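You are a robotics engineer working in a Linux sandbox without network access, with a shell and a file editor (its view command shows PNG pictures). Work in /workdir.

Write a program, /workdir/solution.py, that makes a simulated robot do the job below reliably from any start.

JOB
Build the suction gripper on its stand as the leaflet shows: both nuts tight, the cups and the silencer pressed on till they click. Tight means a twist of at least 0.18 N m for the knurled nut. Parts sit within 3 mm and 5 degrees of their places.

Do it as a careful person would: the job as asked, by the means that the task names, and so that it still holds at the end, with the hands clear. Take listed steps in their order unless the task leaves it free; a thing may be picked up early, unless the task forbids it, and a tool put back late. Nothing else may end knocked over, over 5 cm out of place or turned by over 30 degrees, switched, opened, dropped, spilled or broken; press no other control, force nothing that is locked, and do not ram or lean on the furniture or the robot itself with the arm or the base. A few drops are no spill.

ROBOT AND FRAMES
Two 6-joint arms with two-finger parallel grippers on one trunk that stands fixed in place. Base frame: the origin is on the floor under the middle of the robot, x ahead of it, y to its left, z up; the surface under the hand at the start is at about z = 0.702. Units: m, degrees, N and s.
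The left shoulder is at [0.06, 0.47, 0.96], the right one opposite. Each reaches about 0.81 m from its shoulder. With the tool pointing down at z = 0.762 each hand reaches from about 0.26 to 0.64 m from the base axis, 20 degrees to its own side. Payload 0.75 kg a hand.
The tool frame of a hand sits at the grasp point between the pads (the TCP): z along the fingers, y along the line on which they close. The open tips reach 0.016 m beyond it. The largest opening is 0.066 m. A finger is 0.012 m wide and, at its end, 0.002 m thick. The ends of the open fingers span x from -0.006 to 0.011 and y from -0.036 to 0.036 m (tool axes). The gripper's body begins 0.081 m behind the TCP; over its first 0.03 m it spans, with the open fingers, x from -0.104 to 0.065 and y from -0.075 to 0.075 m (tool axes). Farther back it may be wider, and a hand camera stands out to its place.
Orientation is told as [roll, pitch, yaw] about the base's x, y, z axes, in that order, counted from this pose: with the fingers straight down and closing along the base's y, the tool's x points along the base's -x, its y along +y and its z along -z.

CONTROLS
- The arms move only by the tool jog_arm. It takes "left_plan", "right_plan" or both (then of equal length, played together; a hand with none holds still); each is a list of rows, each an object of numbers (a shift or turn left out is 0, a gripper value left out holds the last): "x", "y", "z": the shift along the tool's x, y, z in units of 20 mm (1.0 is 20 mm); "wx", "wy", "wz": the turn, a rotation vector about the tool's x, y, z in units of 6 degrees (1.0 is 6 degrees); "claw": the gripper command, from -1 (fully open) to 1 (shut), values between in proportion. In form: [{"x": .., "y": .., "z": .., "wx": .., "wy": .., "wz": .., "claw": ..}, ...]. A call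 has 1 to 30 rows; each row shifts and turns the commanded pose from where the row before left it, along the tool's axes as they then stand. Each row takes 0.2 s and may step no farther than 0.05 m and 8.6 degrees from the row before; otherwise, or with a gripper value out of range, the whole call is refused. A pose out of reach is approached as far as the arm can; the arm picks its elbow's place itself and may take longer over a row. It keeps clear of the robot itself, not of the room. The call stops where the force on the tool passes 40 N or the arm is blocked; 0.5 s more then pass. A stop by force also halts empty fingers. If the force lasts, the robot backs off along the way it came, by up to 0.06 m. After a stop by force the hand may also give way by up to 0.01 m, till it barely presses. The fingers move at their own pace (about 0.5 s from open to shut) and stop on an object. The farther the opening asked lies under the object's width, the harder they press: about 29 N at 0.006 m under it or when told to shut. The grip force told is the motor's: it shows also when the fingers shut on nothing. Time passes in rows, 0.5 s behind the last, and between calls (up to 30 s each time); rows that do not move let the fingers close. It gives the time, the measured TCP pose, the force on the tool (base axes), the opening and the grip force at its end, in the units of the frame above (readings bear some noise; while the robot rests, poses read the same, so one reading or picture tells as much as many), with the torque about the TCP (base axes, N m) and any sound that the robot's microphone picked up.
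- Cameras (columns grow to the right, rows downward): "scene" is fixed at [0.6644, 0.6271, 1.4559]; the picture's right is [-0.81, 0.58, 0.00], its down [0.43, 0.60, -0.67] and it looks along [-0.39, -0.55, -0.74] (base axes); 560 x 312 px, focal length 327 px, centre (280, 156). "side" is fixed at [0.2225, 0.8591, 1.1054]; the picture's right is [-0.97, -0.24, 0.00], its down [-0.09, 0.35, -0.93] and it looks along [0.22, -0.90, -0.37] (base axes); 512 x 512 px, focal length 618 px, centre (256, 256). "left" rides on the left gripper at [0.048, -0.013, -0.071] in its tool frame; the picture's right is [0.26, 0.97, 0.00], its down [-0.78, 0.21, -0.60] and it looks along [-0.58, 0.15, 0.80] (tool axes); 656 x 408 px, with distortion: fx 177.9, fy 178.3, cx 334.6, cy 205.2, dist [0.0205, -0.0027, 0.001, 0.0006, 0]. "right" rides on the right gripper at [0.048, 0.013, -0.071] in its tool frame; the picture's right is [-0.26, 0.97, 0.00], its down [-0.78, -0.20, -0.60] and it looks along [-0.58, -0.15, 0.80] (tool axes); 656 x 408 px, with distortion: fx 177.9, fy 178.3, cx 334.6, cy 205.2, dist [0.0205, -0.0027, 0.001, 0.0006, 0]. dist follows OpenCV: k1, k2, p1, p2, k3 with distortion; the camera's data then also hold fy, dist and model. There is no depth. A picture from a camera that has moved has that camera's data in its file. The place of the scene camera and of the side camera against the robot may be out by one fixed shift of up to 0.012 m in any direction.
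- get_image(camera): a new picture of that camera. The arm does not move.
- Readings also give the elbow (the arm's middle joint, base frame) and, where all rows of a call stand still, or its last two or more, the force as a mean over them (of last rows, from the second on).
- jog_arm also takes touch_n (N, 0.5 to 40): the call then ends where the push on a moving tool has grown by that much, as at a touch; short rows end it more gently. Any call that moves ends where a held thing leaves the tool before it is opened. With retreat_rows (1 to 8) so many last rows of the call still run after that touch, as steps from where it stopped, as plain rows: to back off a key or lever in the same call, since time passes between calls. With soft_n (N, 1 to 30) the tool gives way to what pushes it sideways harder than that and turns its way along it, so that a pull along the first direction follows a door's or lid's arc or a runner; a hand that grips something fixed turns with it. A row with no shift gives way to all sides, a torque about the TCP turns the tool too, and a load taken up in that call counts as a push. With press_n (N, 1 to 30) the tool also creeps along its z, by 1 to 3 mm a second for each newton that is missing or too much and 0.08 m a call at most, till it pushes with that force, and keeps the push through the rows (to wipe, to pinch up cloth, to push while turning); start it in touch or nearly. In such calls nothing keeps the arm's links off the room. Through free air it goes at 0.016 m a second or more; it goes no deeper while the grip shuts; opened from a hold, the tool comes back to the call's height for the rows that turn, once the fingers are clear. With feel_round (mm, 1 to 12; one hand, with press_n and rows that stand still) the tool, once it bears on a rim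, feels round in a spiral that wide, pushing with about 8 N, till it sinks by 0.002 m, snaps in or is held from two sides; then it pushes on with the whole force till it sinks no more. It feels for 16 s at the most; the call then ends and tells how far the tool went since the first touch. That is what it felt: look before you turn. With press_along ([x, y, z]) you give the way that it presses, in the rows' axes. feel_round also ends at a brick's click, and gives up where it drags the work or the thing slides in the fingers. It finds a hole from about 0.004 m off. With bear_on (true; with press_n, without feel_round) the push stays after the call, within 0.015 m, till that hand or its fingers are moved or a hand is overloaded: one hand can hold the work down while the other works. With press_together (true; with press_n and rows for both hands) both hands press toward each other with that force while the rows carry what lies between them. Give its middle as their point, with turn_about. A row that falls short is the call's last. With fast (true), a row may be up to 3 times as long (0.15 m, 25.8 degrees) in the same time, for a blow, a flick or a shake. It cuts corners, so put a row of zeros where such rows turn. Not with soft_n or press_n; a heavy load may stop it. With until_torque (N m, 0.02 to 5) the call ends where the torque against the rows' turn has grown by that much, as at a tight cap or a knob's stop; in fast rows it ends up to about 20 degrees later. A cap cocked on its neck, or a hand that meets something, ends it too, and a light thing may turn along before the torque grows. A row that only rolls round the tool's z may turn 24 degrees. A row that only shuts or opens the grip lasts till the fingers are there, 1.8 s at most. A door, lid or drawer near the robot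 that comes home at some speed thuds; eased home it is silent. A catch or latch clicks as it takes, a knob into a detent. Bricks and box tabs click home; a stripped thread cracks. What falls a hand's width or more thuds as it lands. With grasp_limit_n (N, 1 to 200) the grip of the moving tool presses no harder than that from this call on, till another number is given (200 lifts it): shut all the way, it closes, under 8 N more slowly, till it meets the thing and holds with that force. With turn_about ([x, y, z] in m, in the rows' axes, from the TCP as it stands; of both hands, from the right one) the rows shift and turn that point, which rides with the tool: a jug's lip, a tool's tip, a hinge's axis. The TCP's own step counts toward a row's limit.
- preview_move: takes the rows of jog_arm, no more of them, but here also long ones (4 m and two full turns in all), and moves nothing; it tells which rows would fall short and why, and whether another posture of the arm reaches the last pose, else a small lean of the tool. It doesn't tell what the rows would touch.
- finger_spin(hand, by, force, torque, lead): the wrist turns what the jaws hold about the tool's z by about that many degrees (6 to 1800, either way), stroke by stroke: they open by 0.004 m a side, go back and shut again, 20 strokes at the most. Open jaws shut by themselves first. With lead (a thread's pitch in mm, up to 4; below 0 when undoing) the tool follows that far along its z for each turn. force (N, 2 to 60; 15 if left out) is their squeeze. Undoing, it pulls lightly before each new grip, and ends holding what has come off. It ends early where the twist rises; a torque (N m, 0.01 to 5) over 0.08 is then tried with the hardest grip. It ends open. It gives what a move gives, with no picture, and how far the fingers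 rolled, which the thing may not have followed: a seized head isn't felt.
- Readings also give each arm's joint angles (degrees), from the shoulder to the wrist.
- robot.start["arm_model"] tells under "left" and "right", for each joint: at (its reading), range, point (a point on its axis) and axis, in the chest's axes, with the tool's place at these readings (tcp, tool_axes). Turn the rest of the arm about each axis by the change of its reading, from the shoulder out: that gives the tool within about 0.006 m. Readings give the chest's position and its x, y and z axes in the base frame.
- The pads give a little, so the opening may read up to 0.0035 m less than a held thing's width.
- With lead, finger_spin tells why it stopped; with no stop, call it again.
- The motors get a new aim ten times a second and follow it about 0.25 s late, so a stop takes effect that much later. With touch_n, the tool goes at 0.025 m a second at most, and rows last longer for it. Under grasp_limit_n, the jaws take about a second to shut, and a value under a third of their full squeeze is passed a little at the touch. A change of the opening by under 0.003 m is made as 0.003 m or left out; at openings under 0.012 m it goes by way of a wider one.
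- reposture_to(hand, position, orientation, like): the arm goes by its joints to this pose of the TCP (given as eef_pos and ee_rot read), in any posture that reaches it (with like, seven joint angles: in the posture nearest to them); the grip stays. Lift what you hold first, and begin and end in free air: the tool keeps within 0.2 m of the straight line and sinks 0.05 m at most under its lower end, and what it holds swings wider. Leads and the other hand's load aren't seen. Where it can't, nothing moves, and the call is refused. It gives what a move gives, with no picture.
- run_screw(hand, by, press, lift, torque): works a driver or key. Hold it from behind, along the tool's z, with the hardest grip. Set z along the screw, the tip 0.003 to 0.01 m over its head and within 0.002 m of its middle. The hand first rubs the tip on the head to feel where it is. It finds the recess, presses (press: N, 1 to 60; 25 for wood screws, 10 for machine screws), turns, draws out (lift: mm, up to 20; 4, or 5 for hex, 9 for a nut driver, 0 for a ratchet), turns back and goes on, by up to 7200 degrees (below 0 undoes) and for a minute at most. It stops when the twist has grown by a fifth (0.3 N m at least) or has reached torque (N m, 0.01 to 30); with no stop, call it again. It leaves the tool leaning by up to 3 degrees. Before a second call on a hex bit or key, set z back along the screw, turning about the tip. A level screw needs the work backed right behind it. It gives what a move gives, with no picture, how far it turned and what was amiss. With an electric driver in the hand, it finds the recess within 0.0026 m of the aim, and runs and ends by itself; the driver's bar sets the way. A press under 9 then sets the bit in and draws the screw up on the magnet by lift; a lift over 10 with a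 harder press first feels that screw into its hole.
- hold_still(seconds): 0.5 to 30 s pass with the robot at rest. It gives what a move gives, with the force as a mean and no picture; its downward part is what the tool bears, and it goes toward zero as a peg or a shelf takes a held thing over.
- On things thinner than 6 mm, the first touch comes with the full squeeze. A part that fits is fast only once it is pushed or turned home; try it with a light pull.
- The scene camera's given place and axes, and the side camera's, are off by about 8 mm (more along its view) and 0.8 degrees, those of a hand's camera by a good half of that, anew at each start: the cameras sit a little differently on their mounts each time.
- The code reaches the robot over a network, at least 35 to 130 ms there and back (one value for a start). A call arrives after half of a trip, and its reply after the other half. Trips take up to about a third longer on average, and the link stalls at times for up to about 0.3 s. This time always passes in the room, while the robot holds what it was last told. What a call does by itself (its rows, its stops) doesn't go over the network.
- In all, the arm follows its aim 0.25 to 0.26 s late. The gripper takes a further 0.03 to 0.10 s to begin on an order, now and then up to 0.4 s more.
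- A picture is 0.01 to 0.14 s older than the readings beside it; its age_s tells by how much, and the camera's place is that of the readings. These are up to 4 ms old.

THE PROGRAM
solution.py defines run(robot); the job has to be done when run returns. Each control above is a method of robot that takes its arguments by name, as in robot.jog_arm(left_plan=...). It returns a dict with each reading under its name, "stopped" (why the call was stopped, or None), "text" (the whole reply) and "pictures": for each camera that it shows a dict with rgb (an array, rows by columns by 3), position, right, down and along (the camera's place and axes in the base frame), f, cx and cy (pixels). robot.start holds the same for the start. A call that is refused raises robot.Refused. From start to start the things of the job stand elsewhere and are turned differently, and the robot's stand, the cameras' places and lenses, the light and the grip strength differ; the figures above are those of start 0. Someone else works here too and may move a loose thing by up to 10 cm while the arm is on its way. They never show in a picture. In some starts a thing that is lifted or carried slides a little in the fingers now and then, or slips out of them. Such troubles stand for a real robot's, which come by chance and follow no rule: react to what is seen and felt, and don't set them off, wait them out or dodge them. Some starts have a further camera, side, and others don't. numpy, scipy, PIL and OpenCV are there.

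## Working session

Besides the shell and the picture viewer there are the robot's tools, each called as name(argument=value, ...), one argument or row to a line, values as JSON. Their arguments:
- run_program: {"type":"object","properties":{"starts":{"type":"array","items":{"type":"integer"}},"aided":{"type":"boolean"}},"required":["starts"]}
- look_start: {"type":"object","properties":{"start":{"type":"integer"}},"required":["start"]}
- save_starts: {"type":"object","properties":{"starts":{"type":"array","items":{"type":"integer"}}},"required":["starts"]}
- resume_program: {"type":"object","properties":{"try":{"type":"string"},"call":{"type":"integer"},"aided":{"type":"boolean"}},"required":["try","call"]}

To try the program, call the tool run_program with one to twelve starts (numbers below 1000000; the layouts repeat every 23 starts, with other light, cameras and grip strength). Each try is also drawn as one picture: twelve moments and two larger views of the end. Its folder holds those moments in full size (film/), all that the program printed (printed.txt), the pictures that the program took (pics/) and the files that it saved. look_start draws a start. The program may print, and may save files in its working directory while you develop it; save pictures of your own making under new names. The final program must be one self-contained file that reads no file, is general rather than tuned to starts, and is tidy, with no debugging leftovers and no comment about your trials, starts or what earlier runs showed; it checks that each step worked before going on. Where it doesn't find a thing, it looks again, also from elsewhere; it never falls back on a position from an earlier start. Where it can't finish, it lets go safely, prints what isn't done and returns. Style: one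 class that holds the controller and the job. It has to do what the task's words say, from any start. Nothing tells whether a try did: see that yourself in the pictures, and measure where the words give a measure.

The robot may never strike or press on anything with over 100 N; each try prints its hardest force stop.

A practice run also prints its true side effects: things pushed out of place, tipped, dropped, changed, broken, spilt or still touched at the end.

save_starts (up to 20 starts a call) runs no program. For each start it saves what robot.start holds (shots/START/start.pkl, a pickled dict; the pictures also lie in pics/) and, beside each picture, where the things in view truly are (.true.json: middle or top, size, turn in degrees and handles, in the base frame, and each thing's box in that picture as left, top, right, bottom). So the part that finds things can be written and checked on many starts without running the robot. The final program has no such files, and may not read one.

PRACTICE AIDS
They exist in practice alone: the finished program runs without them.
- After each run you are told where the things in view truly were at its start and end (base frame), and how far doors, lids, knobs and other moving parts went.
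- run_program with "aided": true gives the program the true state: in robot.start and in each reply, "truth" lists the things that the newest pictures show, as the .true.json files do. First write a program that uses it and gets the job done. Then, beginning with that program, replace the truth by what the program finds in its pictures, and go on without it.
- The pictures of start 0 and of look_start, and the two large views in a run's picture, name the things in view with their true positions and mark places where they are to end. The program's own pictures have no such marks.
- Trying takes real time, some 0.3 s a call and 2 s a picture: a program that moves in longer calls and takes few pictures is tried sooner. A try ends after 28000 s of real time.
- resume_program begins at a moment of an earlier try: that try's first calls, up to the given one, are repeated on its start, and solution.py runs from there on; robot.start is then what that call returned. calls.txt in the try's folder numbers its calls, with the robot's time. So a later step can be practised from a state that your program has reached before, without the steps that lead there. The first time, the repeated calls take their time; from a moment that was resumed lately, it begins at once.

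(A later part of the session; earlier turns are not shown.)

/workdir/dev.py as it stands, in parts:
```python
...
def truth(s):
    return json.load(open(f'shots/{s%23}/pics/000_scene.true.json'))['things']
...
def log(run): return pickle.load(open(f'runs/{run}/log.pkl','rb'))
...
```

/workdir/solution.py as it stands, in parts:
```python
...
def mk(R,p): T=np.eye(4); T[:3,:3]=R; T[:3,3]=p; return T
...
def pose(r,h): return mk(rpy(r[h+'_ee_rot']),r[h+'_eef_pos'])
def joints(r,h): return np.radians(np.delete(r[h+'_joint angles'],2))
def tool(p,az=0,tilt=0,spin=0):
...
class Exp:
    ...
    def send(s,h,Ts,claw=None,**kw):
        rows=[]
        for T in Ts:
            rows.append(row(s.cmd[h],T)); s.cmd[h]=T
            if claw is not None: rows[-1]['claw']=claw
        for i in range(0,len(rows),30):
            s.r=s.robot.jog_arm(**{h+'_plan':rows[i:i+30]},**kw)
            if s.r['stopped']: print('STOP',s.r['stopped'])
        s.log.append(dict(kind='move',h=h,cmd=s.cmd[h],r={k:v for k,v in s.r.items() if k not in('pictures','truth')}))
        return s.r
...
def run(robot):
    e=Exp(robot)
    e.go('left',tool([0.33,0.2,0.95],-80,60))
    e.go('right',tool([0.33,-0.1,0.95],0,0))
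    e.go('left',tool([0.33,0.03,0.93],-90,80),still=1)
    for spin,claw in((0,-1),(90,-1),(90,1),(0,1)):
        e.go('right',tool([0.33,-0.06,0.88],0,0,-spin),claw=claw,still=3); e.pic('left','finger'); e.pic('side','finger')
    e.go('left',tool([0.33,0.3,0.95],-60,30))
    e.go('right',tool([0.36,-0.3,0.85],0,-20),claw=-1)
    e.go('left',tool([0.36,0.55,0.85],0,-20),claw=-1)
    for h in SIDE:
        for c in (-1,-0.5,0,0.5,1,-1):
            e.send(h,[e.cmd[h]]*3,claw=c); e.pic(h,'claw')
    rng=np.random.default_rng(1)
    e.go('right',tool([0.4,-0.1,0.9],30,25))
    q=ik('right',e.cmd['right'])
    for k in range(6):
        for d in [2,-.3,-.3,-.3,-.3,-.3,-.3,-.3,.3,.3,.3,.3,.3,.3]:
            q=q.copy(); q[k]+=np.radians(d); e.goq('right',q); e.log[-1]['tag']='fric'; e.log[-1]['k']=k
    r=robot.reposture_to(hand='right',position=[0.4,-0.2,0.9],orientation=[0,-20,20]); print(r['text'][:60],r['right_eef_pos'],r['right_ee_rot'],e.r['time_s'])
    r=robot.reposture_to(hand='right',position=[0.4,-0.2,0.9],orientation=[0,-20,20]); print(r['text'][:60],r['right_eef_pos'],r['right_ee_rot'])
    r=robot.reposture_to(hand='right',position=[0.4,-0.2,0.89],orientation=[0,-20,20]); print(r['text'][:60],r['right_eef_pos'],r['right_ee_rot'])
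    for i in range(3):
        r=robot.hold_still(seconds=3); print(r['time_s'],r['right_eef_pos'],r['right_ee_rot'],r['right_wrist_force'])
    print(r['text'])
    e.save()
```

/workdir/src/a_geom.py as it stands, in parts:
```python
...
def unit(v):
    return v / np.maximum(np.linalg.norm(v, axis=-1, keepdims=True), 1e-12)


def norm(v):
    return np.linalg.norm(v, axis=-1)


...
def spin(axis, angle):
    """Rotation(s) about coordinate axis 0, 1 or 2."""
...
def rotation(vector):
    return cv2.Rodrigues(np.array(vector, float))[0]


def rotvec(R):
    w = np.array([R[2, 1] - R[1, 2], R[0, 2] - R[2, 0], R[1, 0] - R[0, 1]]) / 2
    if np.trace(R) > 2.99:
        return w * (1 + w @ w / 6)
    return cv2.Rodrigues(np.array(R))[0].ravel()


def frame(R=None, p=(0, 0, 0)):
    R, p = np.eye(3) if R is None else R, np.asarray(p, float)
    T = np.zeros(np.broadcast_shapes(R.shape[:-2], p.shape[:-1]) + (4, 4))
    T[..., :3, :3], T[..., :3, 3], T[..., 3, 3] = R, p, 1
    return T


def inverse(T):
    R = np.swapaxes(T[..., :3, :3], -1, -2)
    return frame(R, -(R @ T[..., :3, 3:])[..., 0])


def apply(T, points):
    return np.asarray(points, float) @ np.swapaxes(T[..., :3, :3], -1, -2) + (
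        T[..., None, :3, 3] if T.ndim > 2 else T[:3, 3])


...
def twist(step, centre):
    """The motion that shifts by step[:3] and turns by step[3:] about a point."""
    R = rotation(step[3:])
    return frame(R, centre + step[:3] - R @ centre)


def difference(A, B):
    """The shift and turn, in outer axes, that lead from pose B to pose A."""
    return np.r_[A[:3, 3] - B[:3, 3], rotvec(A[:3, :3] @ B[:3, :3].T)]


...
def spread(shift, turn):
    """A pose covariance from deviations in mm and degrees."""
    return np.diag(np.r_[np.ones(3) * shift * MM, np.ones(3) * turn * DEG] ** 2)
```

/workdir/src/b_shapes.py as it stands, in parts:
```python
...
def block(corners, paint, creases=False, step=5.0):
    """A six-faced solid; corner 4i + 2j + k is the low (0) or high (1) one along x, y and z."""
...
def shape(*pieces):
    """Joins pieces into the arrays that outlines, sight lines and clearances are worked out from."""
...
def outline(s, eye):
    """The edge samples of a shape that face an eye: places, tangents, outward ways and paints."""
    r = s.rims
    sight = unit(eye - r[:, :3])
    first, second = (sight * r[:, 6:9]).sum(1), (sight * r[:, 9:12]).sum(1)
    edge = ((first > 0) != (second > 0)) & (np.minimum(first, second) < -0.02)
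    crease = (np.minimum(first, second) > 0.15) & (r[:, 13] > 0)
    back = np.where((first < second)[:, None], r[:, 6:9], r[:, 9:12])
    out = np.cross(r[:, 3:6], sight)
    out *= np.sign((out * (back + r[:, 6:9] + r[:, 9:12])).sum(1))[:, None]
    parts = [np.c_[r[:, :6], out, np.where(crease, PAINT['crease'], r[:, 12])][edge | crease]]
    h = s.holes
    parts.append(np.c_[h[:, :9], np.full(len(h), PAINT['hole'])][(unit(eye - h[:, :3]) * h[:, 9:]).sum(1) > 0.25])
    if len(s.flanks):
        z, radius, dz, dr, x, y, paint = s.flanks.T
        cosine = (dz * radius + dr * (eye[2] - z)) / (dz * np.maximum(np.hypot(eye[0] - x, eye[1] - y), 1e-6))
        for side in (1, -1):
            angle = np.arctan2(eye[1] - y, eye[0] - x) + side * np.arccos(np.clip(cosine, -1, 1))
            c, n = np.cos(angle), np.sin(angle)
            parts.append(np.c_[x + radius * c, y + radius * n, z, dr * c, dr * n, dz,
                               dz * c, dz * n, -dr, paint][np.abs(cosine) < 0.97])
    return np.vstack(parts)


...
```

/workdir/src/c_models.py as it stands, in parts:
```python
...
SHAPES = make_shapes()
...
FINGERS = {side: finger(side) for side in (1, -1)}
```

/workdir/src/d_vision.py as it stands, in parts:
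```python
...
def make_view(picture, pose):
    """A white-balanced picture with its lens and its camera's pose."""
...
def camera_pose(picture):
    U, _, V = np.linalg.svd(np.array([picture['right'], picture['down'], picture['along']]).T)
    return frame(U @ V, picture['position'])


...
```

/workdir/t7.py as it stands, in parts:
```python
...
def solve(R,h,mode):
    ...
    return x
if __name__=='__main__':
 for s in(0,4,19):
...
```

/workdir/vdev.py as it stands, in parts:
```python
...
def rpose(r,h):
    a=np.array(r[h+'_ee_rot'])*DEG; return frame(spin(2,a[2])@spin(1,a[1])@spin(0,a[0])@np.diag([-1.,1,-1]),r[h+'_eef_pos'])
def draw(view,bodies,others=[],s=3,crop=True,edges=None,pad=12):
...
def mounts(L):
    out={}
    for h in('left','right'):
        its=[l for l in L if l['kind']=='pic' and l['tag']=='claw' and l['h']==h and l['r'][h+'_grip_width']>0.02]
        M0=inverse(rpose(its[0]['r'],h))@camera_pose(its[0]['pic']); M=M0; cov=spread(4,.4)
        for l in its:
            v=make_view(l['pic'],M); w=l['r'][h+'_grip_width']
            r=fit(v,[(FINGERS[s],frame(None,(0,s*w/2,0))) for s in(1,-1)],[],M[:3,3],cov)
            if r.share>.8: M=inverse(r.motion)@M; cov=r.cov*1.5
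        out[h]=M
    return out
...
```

View /workdir/v/b.png

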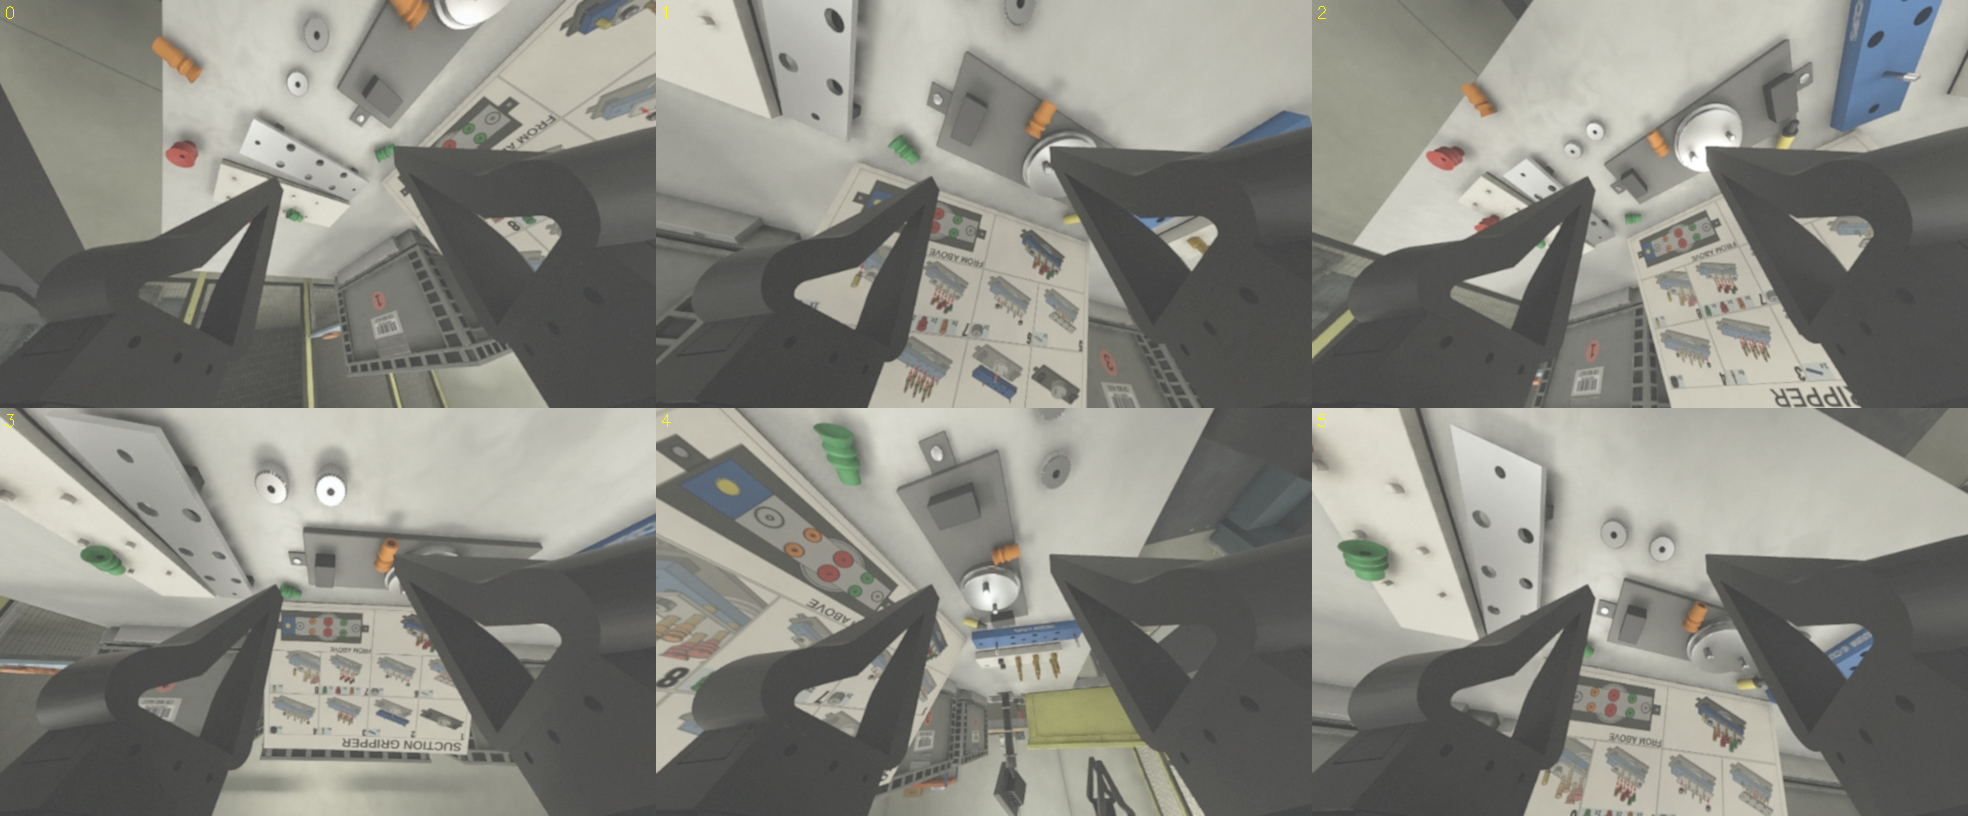

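```bash
cd /workdir && cat > src/e_arm.py <<'EOF'


# ---------------------------------------------------------------- the arm

UPPER_ARM, FOREARM, HAND = np.array([0.05955, 0.0, 0.3]), 0.3, 0.1997
FLANGE = spin(1, np.pi / 2)
DOWNWARD = np.diag([-1.0, 1.0, -1.0])
LOWEST, HIGHEST = np.radians([[-150, -60, 20, -120, 12, -171], [150, 68.5, 160, 120, 122, 171]])
DEAD_BAND = np.radians([0.25, 0.55, 0.42, 0.1, 0.12, 0.35])
WIDEST = 0.066


def linkage(shoulder, q):
    """For joint angles: the tool's pose, the joints' axes and a point on each."""
    turret = spin(2, q[..., 0])
    upper = turret @ spin(1, q[..., 1])
    fore = upper @ spin(1, q[..., 2] - np.pi / 2)
    rolled = fore @ spin(0, q[..., 3])
    bent = rolled @ spin(1, q[..., 4])
    elbow = shoulder + upper @ UPPER_ARM
    wrist = elbow + fore[..., 0] * FOREARM
    T = frame(bent @ spin(0, q[..., 5]) @ FLANGE, wrist + bent[..., 0] * HAND)
    axes = [turret[..., 2], turret[..., 1], upper[..., 1], fore[..., 0], rolled[..., 1], bent[..., 0]]
    return Record(T=T, axes=axes, points=[shoulder, shoulder, elbow, wrist, wrist, wrist])


def jacobian(shoulder, q, centre):
    """The shift of a point on the tool, and the tool's turn, for each joint."""
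    links = linkage(shoulder, q)
    return np.r_[np.cross(links.axes, centre - np.array(links.points)).T, np.array(links.axes).T]


def joint_angles(shoulder, T):
    """The joint angles for tool poses; the elbow is straight where they are too far away."""
    wrist = T[..., :3, 3] - T[..., :3, 2] * HAND - shoulder
    turn, out, up = np.arctan2(wrist[..., 1], wrist[..., 0]), norm(wrist[..., :2]), wrist[..., 2]
    length, span = norm(UPPER_ARM), norm(wrist)
    lean = np.arctan2(out, up) - np.arccos(np.clip((length ** 2 + span ** 2 - FOREARM ** 2) / (2 * length * span), -1, 1))
    lift = lean - np.arctan2(UPPER_ARM[0], UPPER_ARM[2])
    slope = np.arctan2(length * np.cos(lean) - up, out - length * np.sin(lean))
    M = np.swapaxes(spin(2, turn) @ spin(1, slope), -1, -2) @ T[..., :3, :3] @ FLANGE.T
    return np.stack([turn, lift, slope - lift + np.pi / 2, np.arctan2(M[..., 1, 0], -M[..., 2, 0]),
                     np.arccos(np.clip(M[..., 0, 0], -1, 1)), np.arctan2(M[..., 0, 1], M[..., 0, 2])], -1)


def leeway(q):
    """How far the joints are from the nearest end of their working range."""
    return np.minimum(q - LOWEST, HIGHEST - q).min(-1)


def pointing(p, heading=0.0, tilt=0.0, roll=0.0):
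    """A tool pose: fingers down, tilted toward a heading, and rolled about themselves."""
    return frame(spin(2, heading) @ spin(1, -np.asarray(tilt)) @ DOWNWARD @ spin(2, roll), p)


def lever(R, offset):
    """Carries a small motion from axes R to the outer axes and to a point at an offset."""
    return np.block([[R, np.cross(R.T, offset).T], [np.zeros((3, 3)), R]])


def row_between(A, B):
    step = inverse(A) @ B
    return dict(zip(('x', 'y', 'z', 'wx', 'wy', 'wz'),
                    np.r_[step[:3, 3] / 0.02, rotvec(step[:3, :3]) / (6 * DEG)].tolist()))
EOF
cat > src/f_control.py <<'EOF'


class GripperBuilder:
    """Tracks both arms and all parts from the hand cameras, and builds the gripper."""

    def __init__(self, robot):
        self.robot, self.things, self.cov, self.reply = robot, [], np.zeros((0, 0)), robot.start
        self.arms = [self.make_arm(name, side) for name, side in (('left', 1), ('right', -1))]
        self.read(robot.start)
        for arm in self.arms:
            arm.command = arm.q.copy()
            arm.nominal = arm.mount = inverse(arm.reading) @ camera_pose(robot.start['pictures'][arm.name])

    # ------------------------------------------------------------ what is known, and how well

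    def allot(self, cov):
        """Gives six new places in the joint covariance of arms, cameras and things."""
        slots = len(self.cov) + np.arange(6)
        self.cov = np.pad(self.cov, (0, 6))
        self.cov[np.ix_(slots, slots)] = cov
        return slots

    def make_arm(self, name, side):
        start = self.robot.start
        return Record(name=name, side=side, held=None, q=None, claw=-1.0, offset=np.zeros(6), play=np.zeros(6),
                      shoulder=np.add(start['chest position'], start['arm_model'][name]['point'][1]),
                      offset_slots=self.allot(np.diag(np.radians([1.2, 0.6, 0.6, 2.5, 2.0, 3.5]) ** 2)),
                      play_slots=self.allot(PLAY), mount_slots=self.allot(spread(4, 0.4)))

    def read(self, reply):
        self.reply = reply
        for arm in self.arms:
            roll, pitch, yaw = np.radians(reply[arm.name + '_ee_rot'])
            arm.reading = frame(spin(2, yaw) @ spin(1, pitch) @ spin(0, roll) @ DOWNWARD, reply[arm.name + '_eef_pos'])
            arm.width = reply[arm.name + '_grip_width']
            q = np.radians(np.delete(reply[arm.name + '_joint angles'], 2)) * [-arm.side, 1, 1, -arm.side, 1, -arm.side]
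            if arm.q is not None:
                keep = np.exp(-norm(q - arm.q) / (40 * DEG))
                arm.play *= keep
                self.cov[arm.play_slots] *= keep
                self.cov[:, arm.play_slots] *= keep
                self.cov[np.ix_(arm.play_slots, arm.play_slots)] += PLAY * (1 - keep ** 2)
            arm.q = q

    def tool(self, arm):
        """Where the tool truly is."""
        told, true = linkage(arm.shoulder, np.array([arm.q, arm.q + arm.offset + arm.play])).T
        return true @ inverse(told) @ arm.reading

    def joints(self, arm, T):
        """The joint readings at which the tool is truly at a pose."""
        return joint_angles(arm.shoulder, T) - arm.offset - arm.play

    def where(self, thing):
        return thing.T if thing.holder is None else self.tool(thing.holder) @ thing.T

    def middle(self, thing):
        return apply(self.where(thing), thing.shape.centre)

    def add(self, kind, T, cov):
        thing = Record(kind=kind, shape=SHAPES[kind], T=T, holder=None, seat=None, lost=False, slots=self.allot(cov))
        self.things.append(thing)
        return thing

    def reset(self, thing, T, cov, parent=None):
        """Starts a thing's estimate afresh, tied to that of a parent if it sits on one."""
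        thing.T = T
        self.cov[thing.slots] = self.cov[:, thing.slots] = 0
        if parent is not None:
            carry = lever(np.eye(3), self.middle(thing) - self.middle(parent))
            self.cov[thing.slots] = carry @ self.cov[parent.slots]
            self.cov[:, thing.slots] = self.cov[:, parent.slots] @ carry.T
        self.cov[np.ix_(thing.slots, thing.slots)] += cov

    def sensitivity(self, arm, thing, centre):
        """How each error moves a thing (or with None, the fingers) against an arm's camera."""
        H, tool = np.zeros((6, len(self.cov))), self.tool(arm)
        H[:, arm.mount_slots] = -lever(tool[:3, :3], centre - apply(tool, arm.mount[:3, 3]))
        if thing is not None:
            H[:, thing.slots] = lever(np.eye(3) if thing.holder is None else self.tool(thing.holder)[:3, :3], np.zeros(3))
            for carrier, sign in ((arm, -1), (thing.holder, 1)):
                if carrier is not None:
                    J = sign * jacobian(carrier.shoulder, carrier.q + carrier.offset, centre)
                    H[:, carrier.offset_slots] += J
                    H[:, carrier.play_slots] += J
        return H

    def absorb(self, H, prior, found):
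        """Spreads what a fit has found over everything that is estimated."""
        gain = self.cov @ H.T @ np.linalg.inv(prior)
        self.cov -= gain @ (prior - found.cov) @ gain.T
        self.cov = (self.cov + self.cov.T) / 2
        change = gain @ found.step
        for arm in self.arms:
            arm.offset += change[arm.offset_slots]
            arm.play += change[arm.play_slots]
            arm.mount = twist(change[arm.mount_slots], arm.mount[:3, 3]) @ arm.mount
        for thing in self.things:
            thing.T = twist(change[thing.slots], apply(thing.T, thing.shape.centre)) @ thing.T

    # ------------------------------------------------------------ looking

    def snap(self, arm, picture=None):
        picture = picture or self.robot.get_image(camera=arm.name)['pictures'][arm.name]
        arm.reading = camera_pose(picture) @ inverse(arm.nominal)
        view = make_view(picture, None)
        view.arm = arm
        return self.aim(view)

    def aim(self, view):
        """Gives a view of the present moment the best estimate of its camera's pose."""
        arm = view.arm
        view.T = self.tool(arm) @ arm.mount
        view.blinds = [(s, inverse(arm.mount) @ T) for s, T in fingers(arm.width)]
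        return view

    def bodies(self, *but):
        return [(t.shape, self.where(t)) for t in self.things if not t.lost and all(t is not b for b in but)]

    def track(self, view, thing, least=0.6):
        """Fits a thing in a view and, if it is there, improves all estimates by that."""
        centre = self.middle(thing)
        H = self.sensitivity(view.arm, thing, centre)
        prior = H @ self.cov @ H.T + spread(0.15, 0.1)
        found = fit(view, [(thing.shape, self.where(thing))], self.bodies(thing), centre, prior)
        found.good = found.count >= 20 and found.share >= least and found.step @ np.linalg.solve(prior, found.step) < 40
        if found.good:
            self.absorb(H, prior, found)
            self.aim(view)
        return found

    def calibrate(self, view):
        """Finds how a camera sits on its mount from the fingers in its picture."""
        arm, tool = view.arm, self.tool(view.arm)
        H = self.sensitivity(arm, None, view.T[:3, 3])
        prior = H @ self.cov @ H.T + spread(0.1, 0.05)
        view.blinds = []
        found = fit(view, [(s, tool @ T) for s, T in fingers(arm.width)], [], view.T[:3, 3], prior)
        if found.share > 0.75:
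            self.absorb(H, prior, found)
        self.aim(view)
        return found.share > 0.75

    # ------------------------------------------------------------ moving

    def jog(self, arm, commands, **options):
        """Sends joint commands as rows, up to thirty a call; tells whether all of them ran."""
        for first in range(0, len(commands), 30):
            path = linkage(arm.shoulder, np.array([arm.command, *commands[first:first + 30]])).T
            rows = [dict(row_between(A, B), claw=arm.claw) for A, B in zip(path, path[1:])]
            self.read(self.robot.jog_arm(**{arm.name + '_plan': rows}, **options))
            arm.command = np.array(commands[first:first + 30][-1])
            if self.reply['stopped'] or 'out of reach' in self.reply['text']:
                arm.command = arm.q.copy()
                return False
        return True

    def follow(self, arm, waypoints, pace=0.04, turn=8 * DEG, **options):
        """Takes the joint readings through waypoints, leading them by the slack that friction leaves."""
        here, commands = arm.q, []
        lead = np.clip(arm.command - arm.q, -DEAD_BAND, DEAD_BAND)
        arm.command = last = arm.q + lead
        for q in waypoints:
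            lead = lead + (np.sign(q - here) * DEAD_BAND - lead) * np.clip(np.abs(q - here) / (0.12 * DEG) - 0.3, 0, 1)
            poses = linkage(arm.shoulder, np.linspace(last, q + lead, 9)).T
            steps = np.array([difference(B, A) for A, B in zip(poses, poses[1:])])
            count = int(8 * max(norm(steps[:, :3]).max() / pace, norm(steps[:, 3:]).max() / turn)) + 1
            commands += list(np.linspace(last, q + lead, count + 1)[1:])
            here, last = q, q + lead
        return self.jog(arm, commands, **options)

    def line(self, arm, goal, pace=0.02, **options):
        """Moves the tool straight to a pose."""
        start = self.tool(arm)
        step = difference(goal, start)
        count = int(max(norm(step[:3]) / min(pace, 0.02), norm(step[3:]) / (7 * DEG))) + 1
        poses = np.array([twist(step * k / count, start[:3, 3]) @ start for k in range(count + 1)])
        q = self.joints(arm, poses)
        return self.follow(arm, q[1:] - q[0] + arm.q, pace * 2, **options)

    def grip(self, arm, opening, **options):
        arm.claw = float(np.clip(1 - 2 * opening / WIDEST, -1, 1))
        self.jog(arm, [arm.command], **options)
EOF
python3 - <<'EOF'
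s=open('/workdir/src/c_models.py').read()
s+='''

def fingers(opening):
    return [(FINGERS[side], frame(None, (0, side * opening / 2, 0))) for side in (1, -1)]
'''
open('/workdir/src/c_models.py','w').write(s)
s=open('/workdir/src/e_arm.py').read()
s=s.replace("WIDEST = 0.066","PLAY = np.diag(np.radians([0.05, 0.08, 0.1, 0.12, 0.12, 0.12]) ** 2)\nWIDEST = 0.066")
open('/workdir/src/e_arm.py','w').write(s)
s=open('/workdir/src/b_shapes.py').read()
s=s.replace("""    edge = ((first > 0) != (second > 0)) & (np.minimum(first, second) < -0.02)
    crease = (np.minimum(first, second) > 0.15) & (r[:, 13] > 0)
""","""    most, least, creased = np.maximum(first, second), np.minimum(first, second), r[:, 13] > 0
    top = np.where(first > second, r[:, 8], r[:, 11]) > 0.9
    edge = (least < -0.02) & (most > np.where(creased & ~top, 0.3, 0))
    crease = creased & (least > 0.02)
""")
open('/workdir/src/b_shapes.py','w').write(s)
EOF
cat > devrun.py <<'EOF'


# ---- development harness
import pickle, time, os, traceback
np.set_printoptions(suppress=True, linewidth=200, precision=2)
SC = np.array([1e3] * 3 + [1 / DEG] * 3)
class Tap:
    def __init__(s, robot): s._r = robot; s.start = robot.start; s.Refused = robot.Refused; s.log = []; s.tag = ''; s.truth = robot.start.get('truth')
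    def __getattr__(s, name):
        def call(**kw):
            r = getattr(s._r, name)(**kw); s.log.append(dict(name=name, kw=kw, r=r, tag=s.tag))
            if r.get('truth'): s.truth = r['truth']
            return r
        return call
    def save(s): pickle.dump((s.start, s.log), open('tap.pkl', 'wb'))
def run(robot):
    tap = Tap(robot); t0 = time.time()
    try: experiment(tap)
    except Exception: traceback.print_exc(); print(traceback.format_exc())
    tap.save(); print('calls', len(tap.log), 'real', round(time.time() - t0), 'cpu', round(time.process_time()))
EOF
cat > e3.py <<'EOF'
def experiment(robot):
    b=GripperBuilder(robot); tr=robot.start['truth']
    k=np.array([t for t in tr if 'keeper' in t['name']][0]['centre'])
    for arm in b.arms: b.calibrate(b.snap(arm,robot.start['pictures'][arm.name]))
    def go(arm,T,tag):
        q=b.joints(arm,T)
        if leeway(q)<0: print('far',tag,T[:3,3]); return
        b.follow(arm,[q]); robot.tag=tag; v=b.snap(arm); robot.tag=''; return v
    def reach(arm,p,head=0):
        for back in np.arange(0,0.3,0.01):
            out=unit((p-arm.shoulder)*[1,1,0]); T=pointing(p-out*back,head,-10*DEG+back*4)
            if leeway(b.joints(arm,T))>.03: return T
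    L,R=b.arms
    go(R,pointing((0.30,-0.42,0.9),0,-10*DEG),'s')
    go(L,pointing((0.30,0.42,0.9),0,-10*DEG),'s')
    for arm in(R,L):
        s=arm.side; b.grip(arm,0.04); robot.tag='claw'; print(b.calibrate(b.snap(arm))); b.grip(arm,0.066)
        go(arm,reach(arm,np.array((0.30,s*0.13,0.9))),'s')
        go(arm,reach(arm,np.array((k[0],s*0.1+k[1]+0.23,0.89))),'s')
        go(arm,reach(arm,np.array((k[0]-0.06,s*0.05+k[1]+0.23,0.85)),-s*0.9),'c')
        go(arm,reach(arm,np.array((k[0]+0.02,s*0.36+k[1]+0.23,0.9))),'s')
EOF
cat > mk.sh <<'EOF'
#!/bin/bash
# mk.sh [experiment.py] : builds solution.py
cd /workdir
if [ -n "$1" ]; then cat src/[a-y]_*.py devrun.py "$@" > solution.py; else cat src/[a-z]_*.py > solution.py; fi
python3 -c "import ast;ast.parse(open('solution.py').read())" && wc -l solution.py
EOF
chmod +x mk.sh; ./mk.sh e3.py
cat > fake.py <<'EOF'
# kinematic stand-in, only to catch coding errors
from vdev import *
class Fake:
    class Refused(Exception): pass
    def __init__(s,n):
        s.start=pickle.load(open(f'/workdir/shots/{n}/start.pkl','rb')); s.start['truth']=truth(n); s.T={h:rpose(s.start,h) for h in('left','right')}; s.w={h:.066 for h in s.T}
    def reply(s):
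        from scipy.spatial.transform import Rotation as Rot
        r=dict(stopped=None,text='',time_s=0)
        for h,sd in(('left',1),('right',-1)):
            T=s.T[h]; q=joint_angles(np.array([.06,.47*sd,.96]),T)*[-sd,1,1,-sd,1,-sd]/DEG
            r.update({h+'_eef_pos':T[:3,3].copy(),h+'_ee_rot':Rot.from_matrix(T[:3,:3]@DOWNWARD).as_euler('xyz',True),h+'_joint angles':np.insert(q,2,0),h+'_grip_width':s.w[h],h+'_wrist_force':[0,0,0],h+'_moment':[0,0,0],h+'_grip_force':0})
        return r
    def jog_arm(s,**kw):
        for h in s.T:
            for r in kw.get(h+'_plan',[]):
                d=np.array([r.get(k,0) for k in('x','y','z')])*.02; w=np.array([r.get(k,0) for k in('wx','wy','wz')])*6*DEG
                assert norm(d)<=.05 and norm(w)<=8.6*DEG,(d,w); s.T[h]=s.T[h]@frame(rotation(w),d); s.w[h]=(1-r['claw'])*.033
        return s.reply()
    def get_image(s,camera):
        p=dict(s.start['pictures'][camera]); C=s.T[camera]@inverse(rpose(s.start,camera))@camera_pose(p)
        p.update(position=C[:3,3],right=C[:3,0],down=C[:3,1],along=C[:3,2]); return dict(pictures={camera:p})
if __name__=='__main__':
    os.chdir('/tmp'); g={}; exec(open('/workdir/solution.py').read(),g)
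    for n in map(int,sys.argv[1:]): g['run'](Fake(n))
EOF
python3 fake.py 0 6 14 22
```

```text
747 solution.pyTraceback (most recent call last):
  File "/workdir/fake.py", line 25, in <module>
    for n in map(int,sys.argv[1:]): g['run'](Fake(n))
                                             ~~~~^^^
  File "/workdir/fake.py", line 6, in __init__
    s.start=pickle.load(open(f'/workdir/shots/{n}/start.pkl','rb')); s.start['truth']=truth(n); s.T={h:rpose(s.start,h) for h in('left','right')}; s.w={h:.066 for h in s.T}
                                                                                      ~~~~~^^^
  File "/workdir/dev.py", line 21, in truth
    return json.load(open(f'shots/{s%23}/pics/000_scene.true.json'))['things']
                     ~~~~^^^^^^^^^^^^^^^^^^^^^^^^^^^^^^^^^^^^^^^^^^
FileNotFoundError: [Errno 2] No such file or directory: 'shots/0/pics/000_scene.true.json'
```

```bash
cd /workdir && sed -i "s#open(f'shots/#open(f'/workdir/shots/#" dev.py && python3 fake.py 0 6 14 22
```

```text
False
False
calls 26 real 0 cpu 1
False
False
calls 26 real 0 cpu 1
False
False
calls 26 real 0 cpu 1
False
False
calls 26 real 0 cpu 1
```

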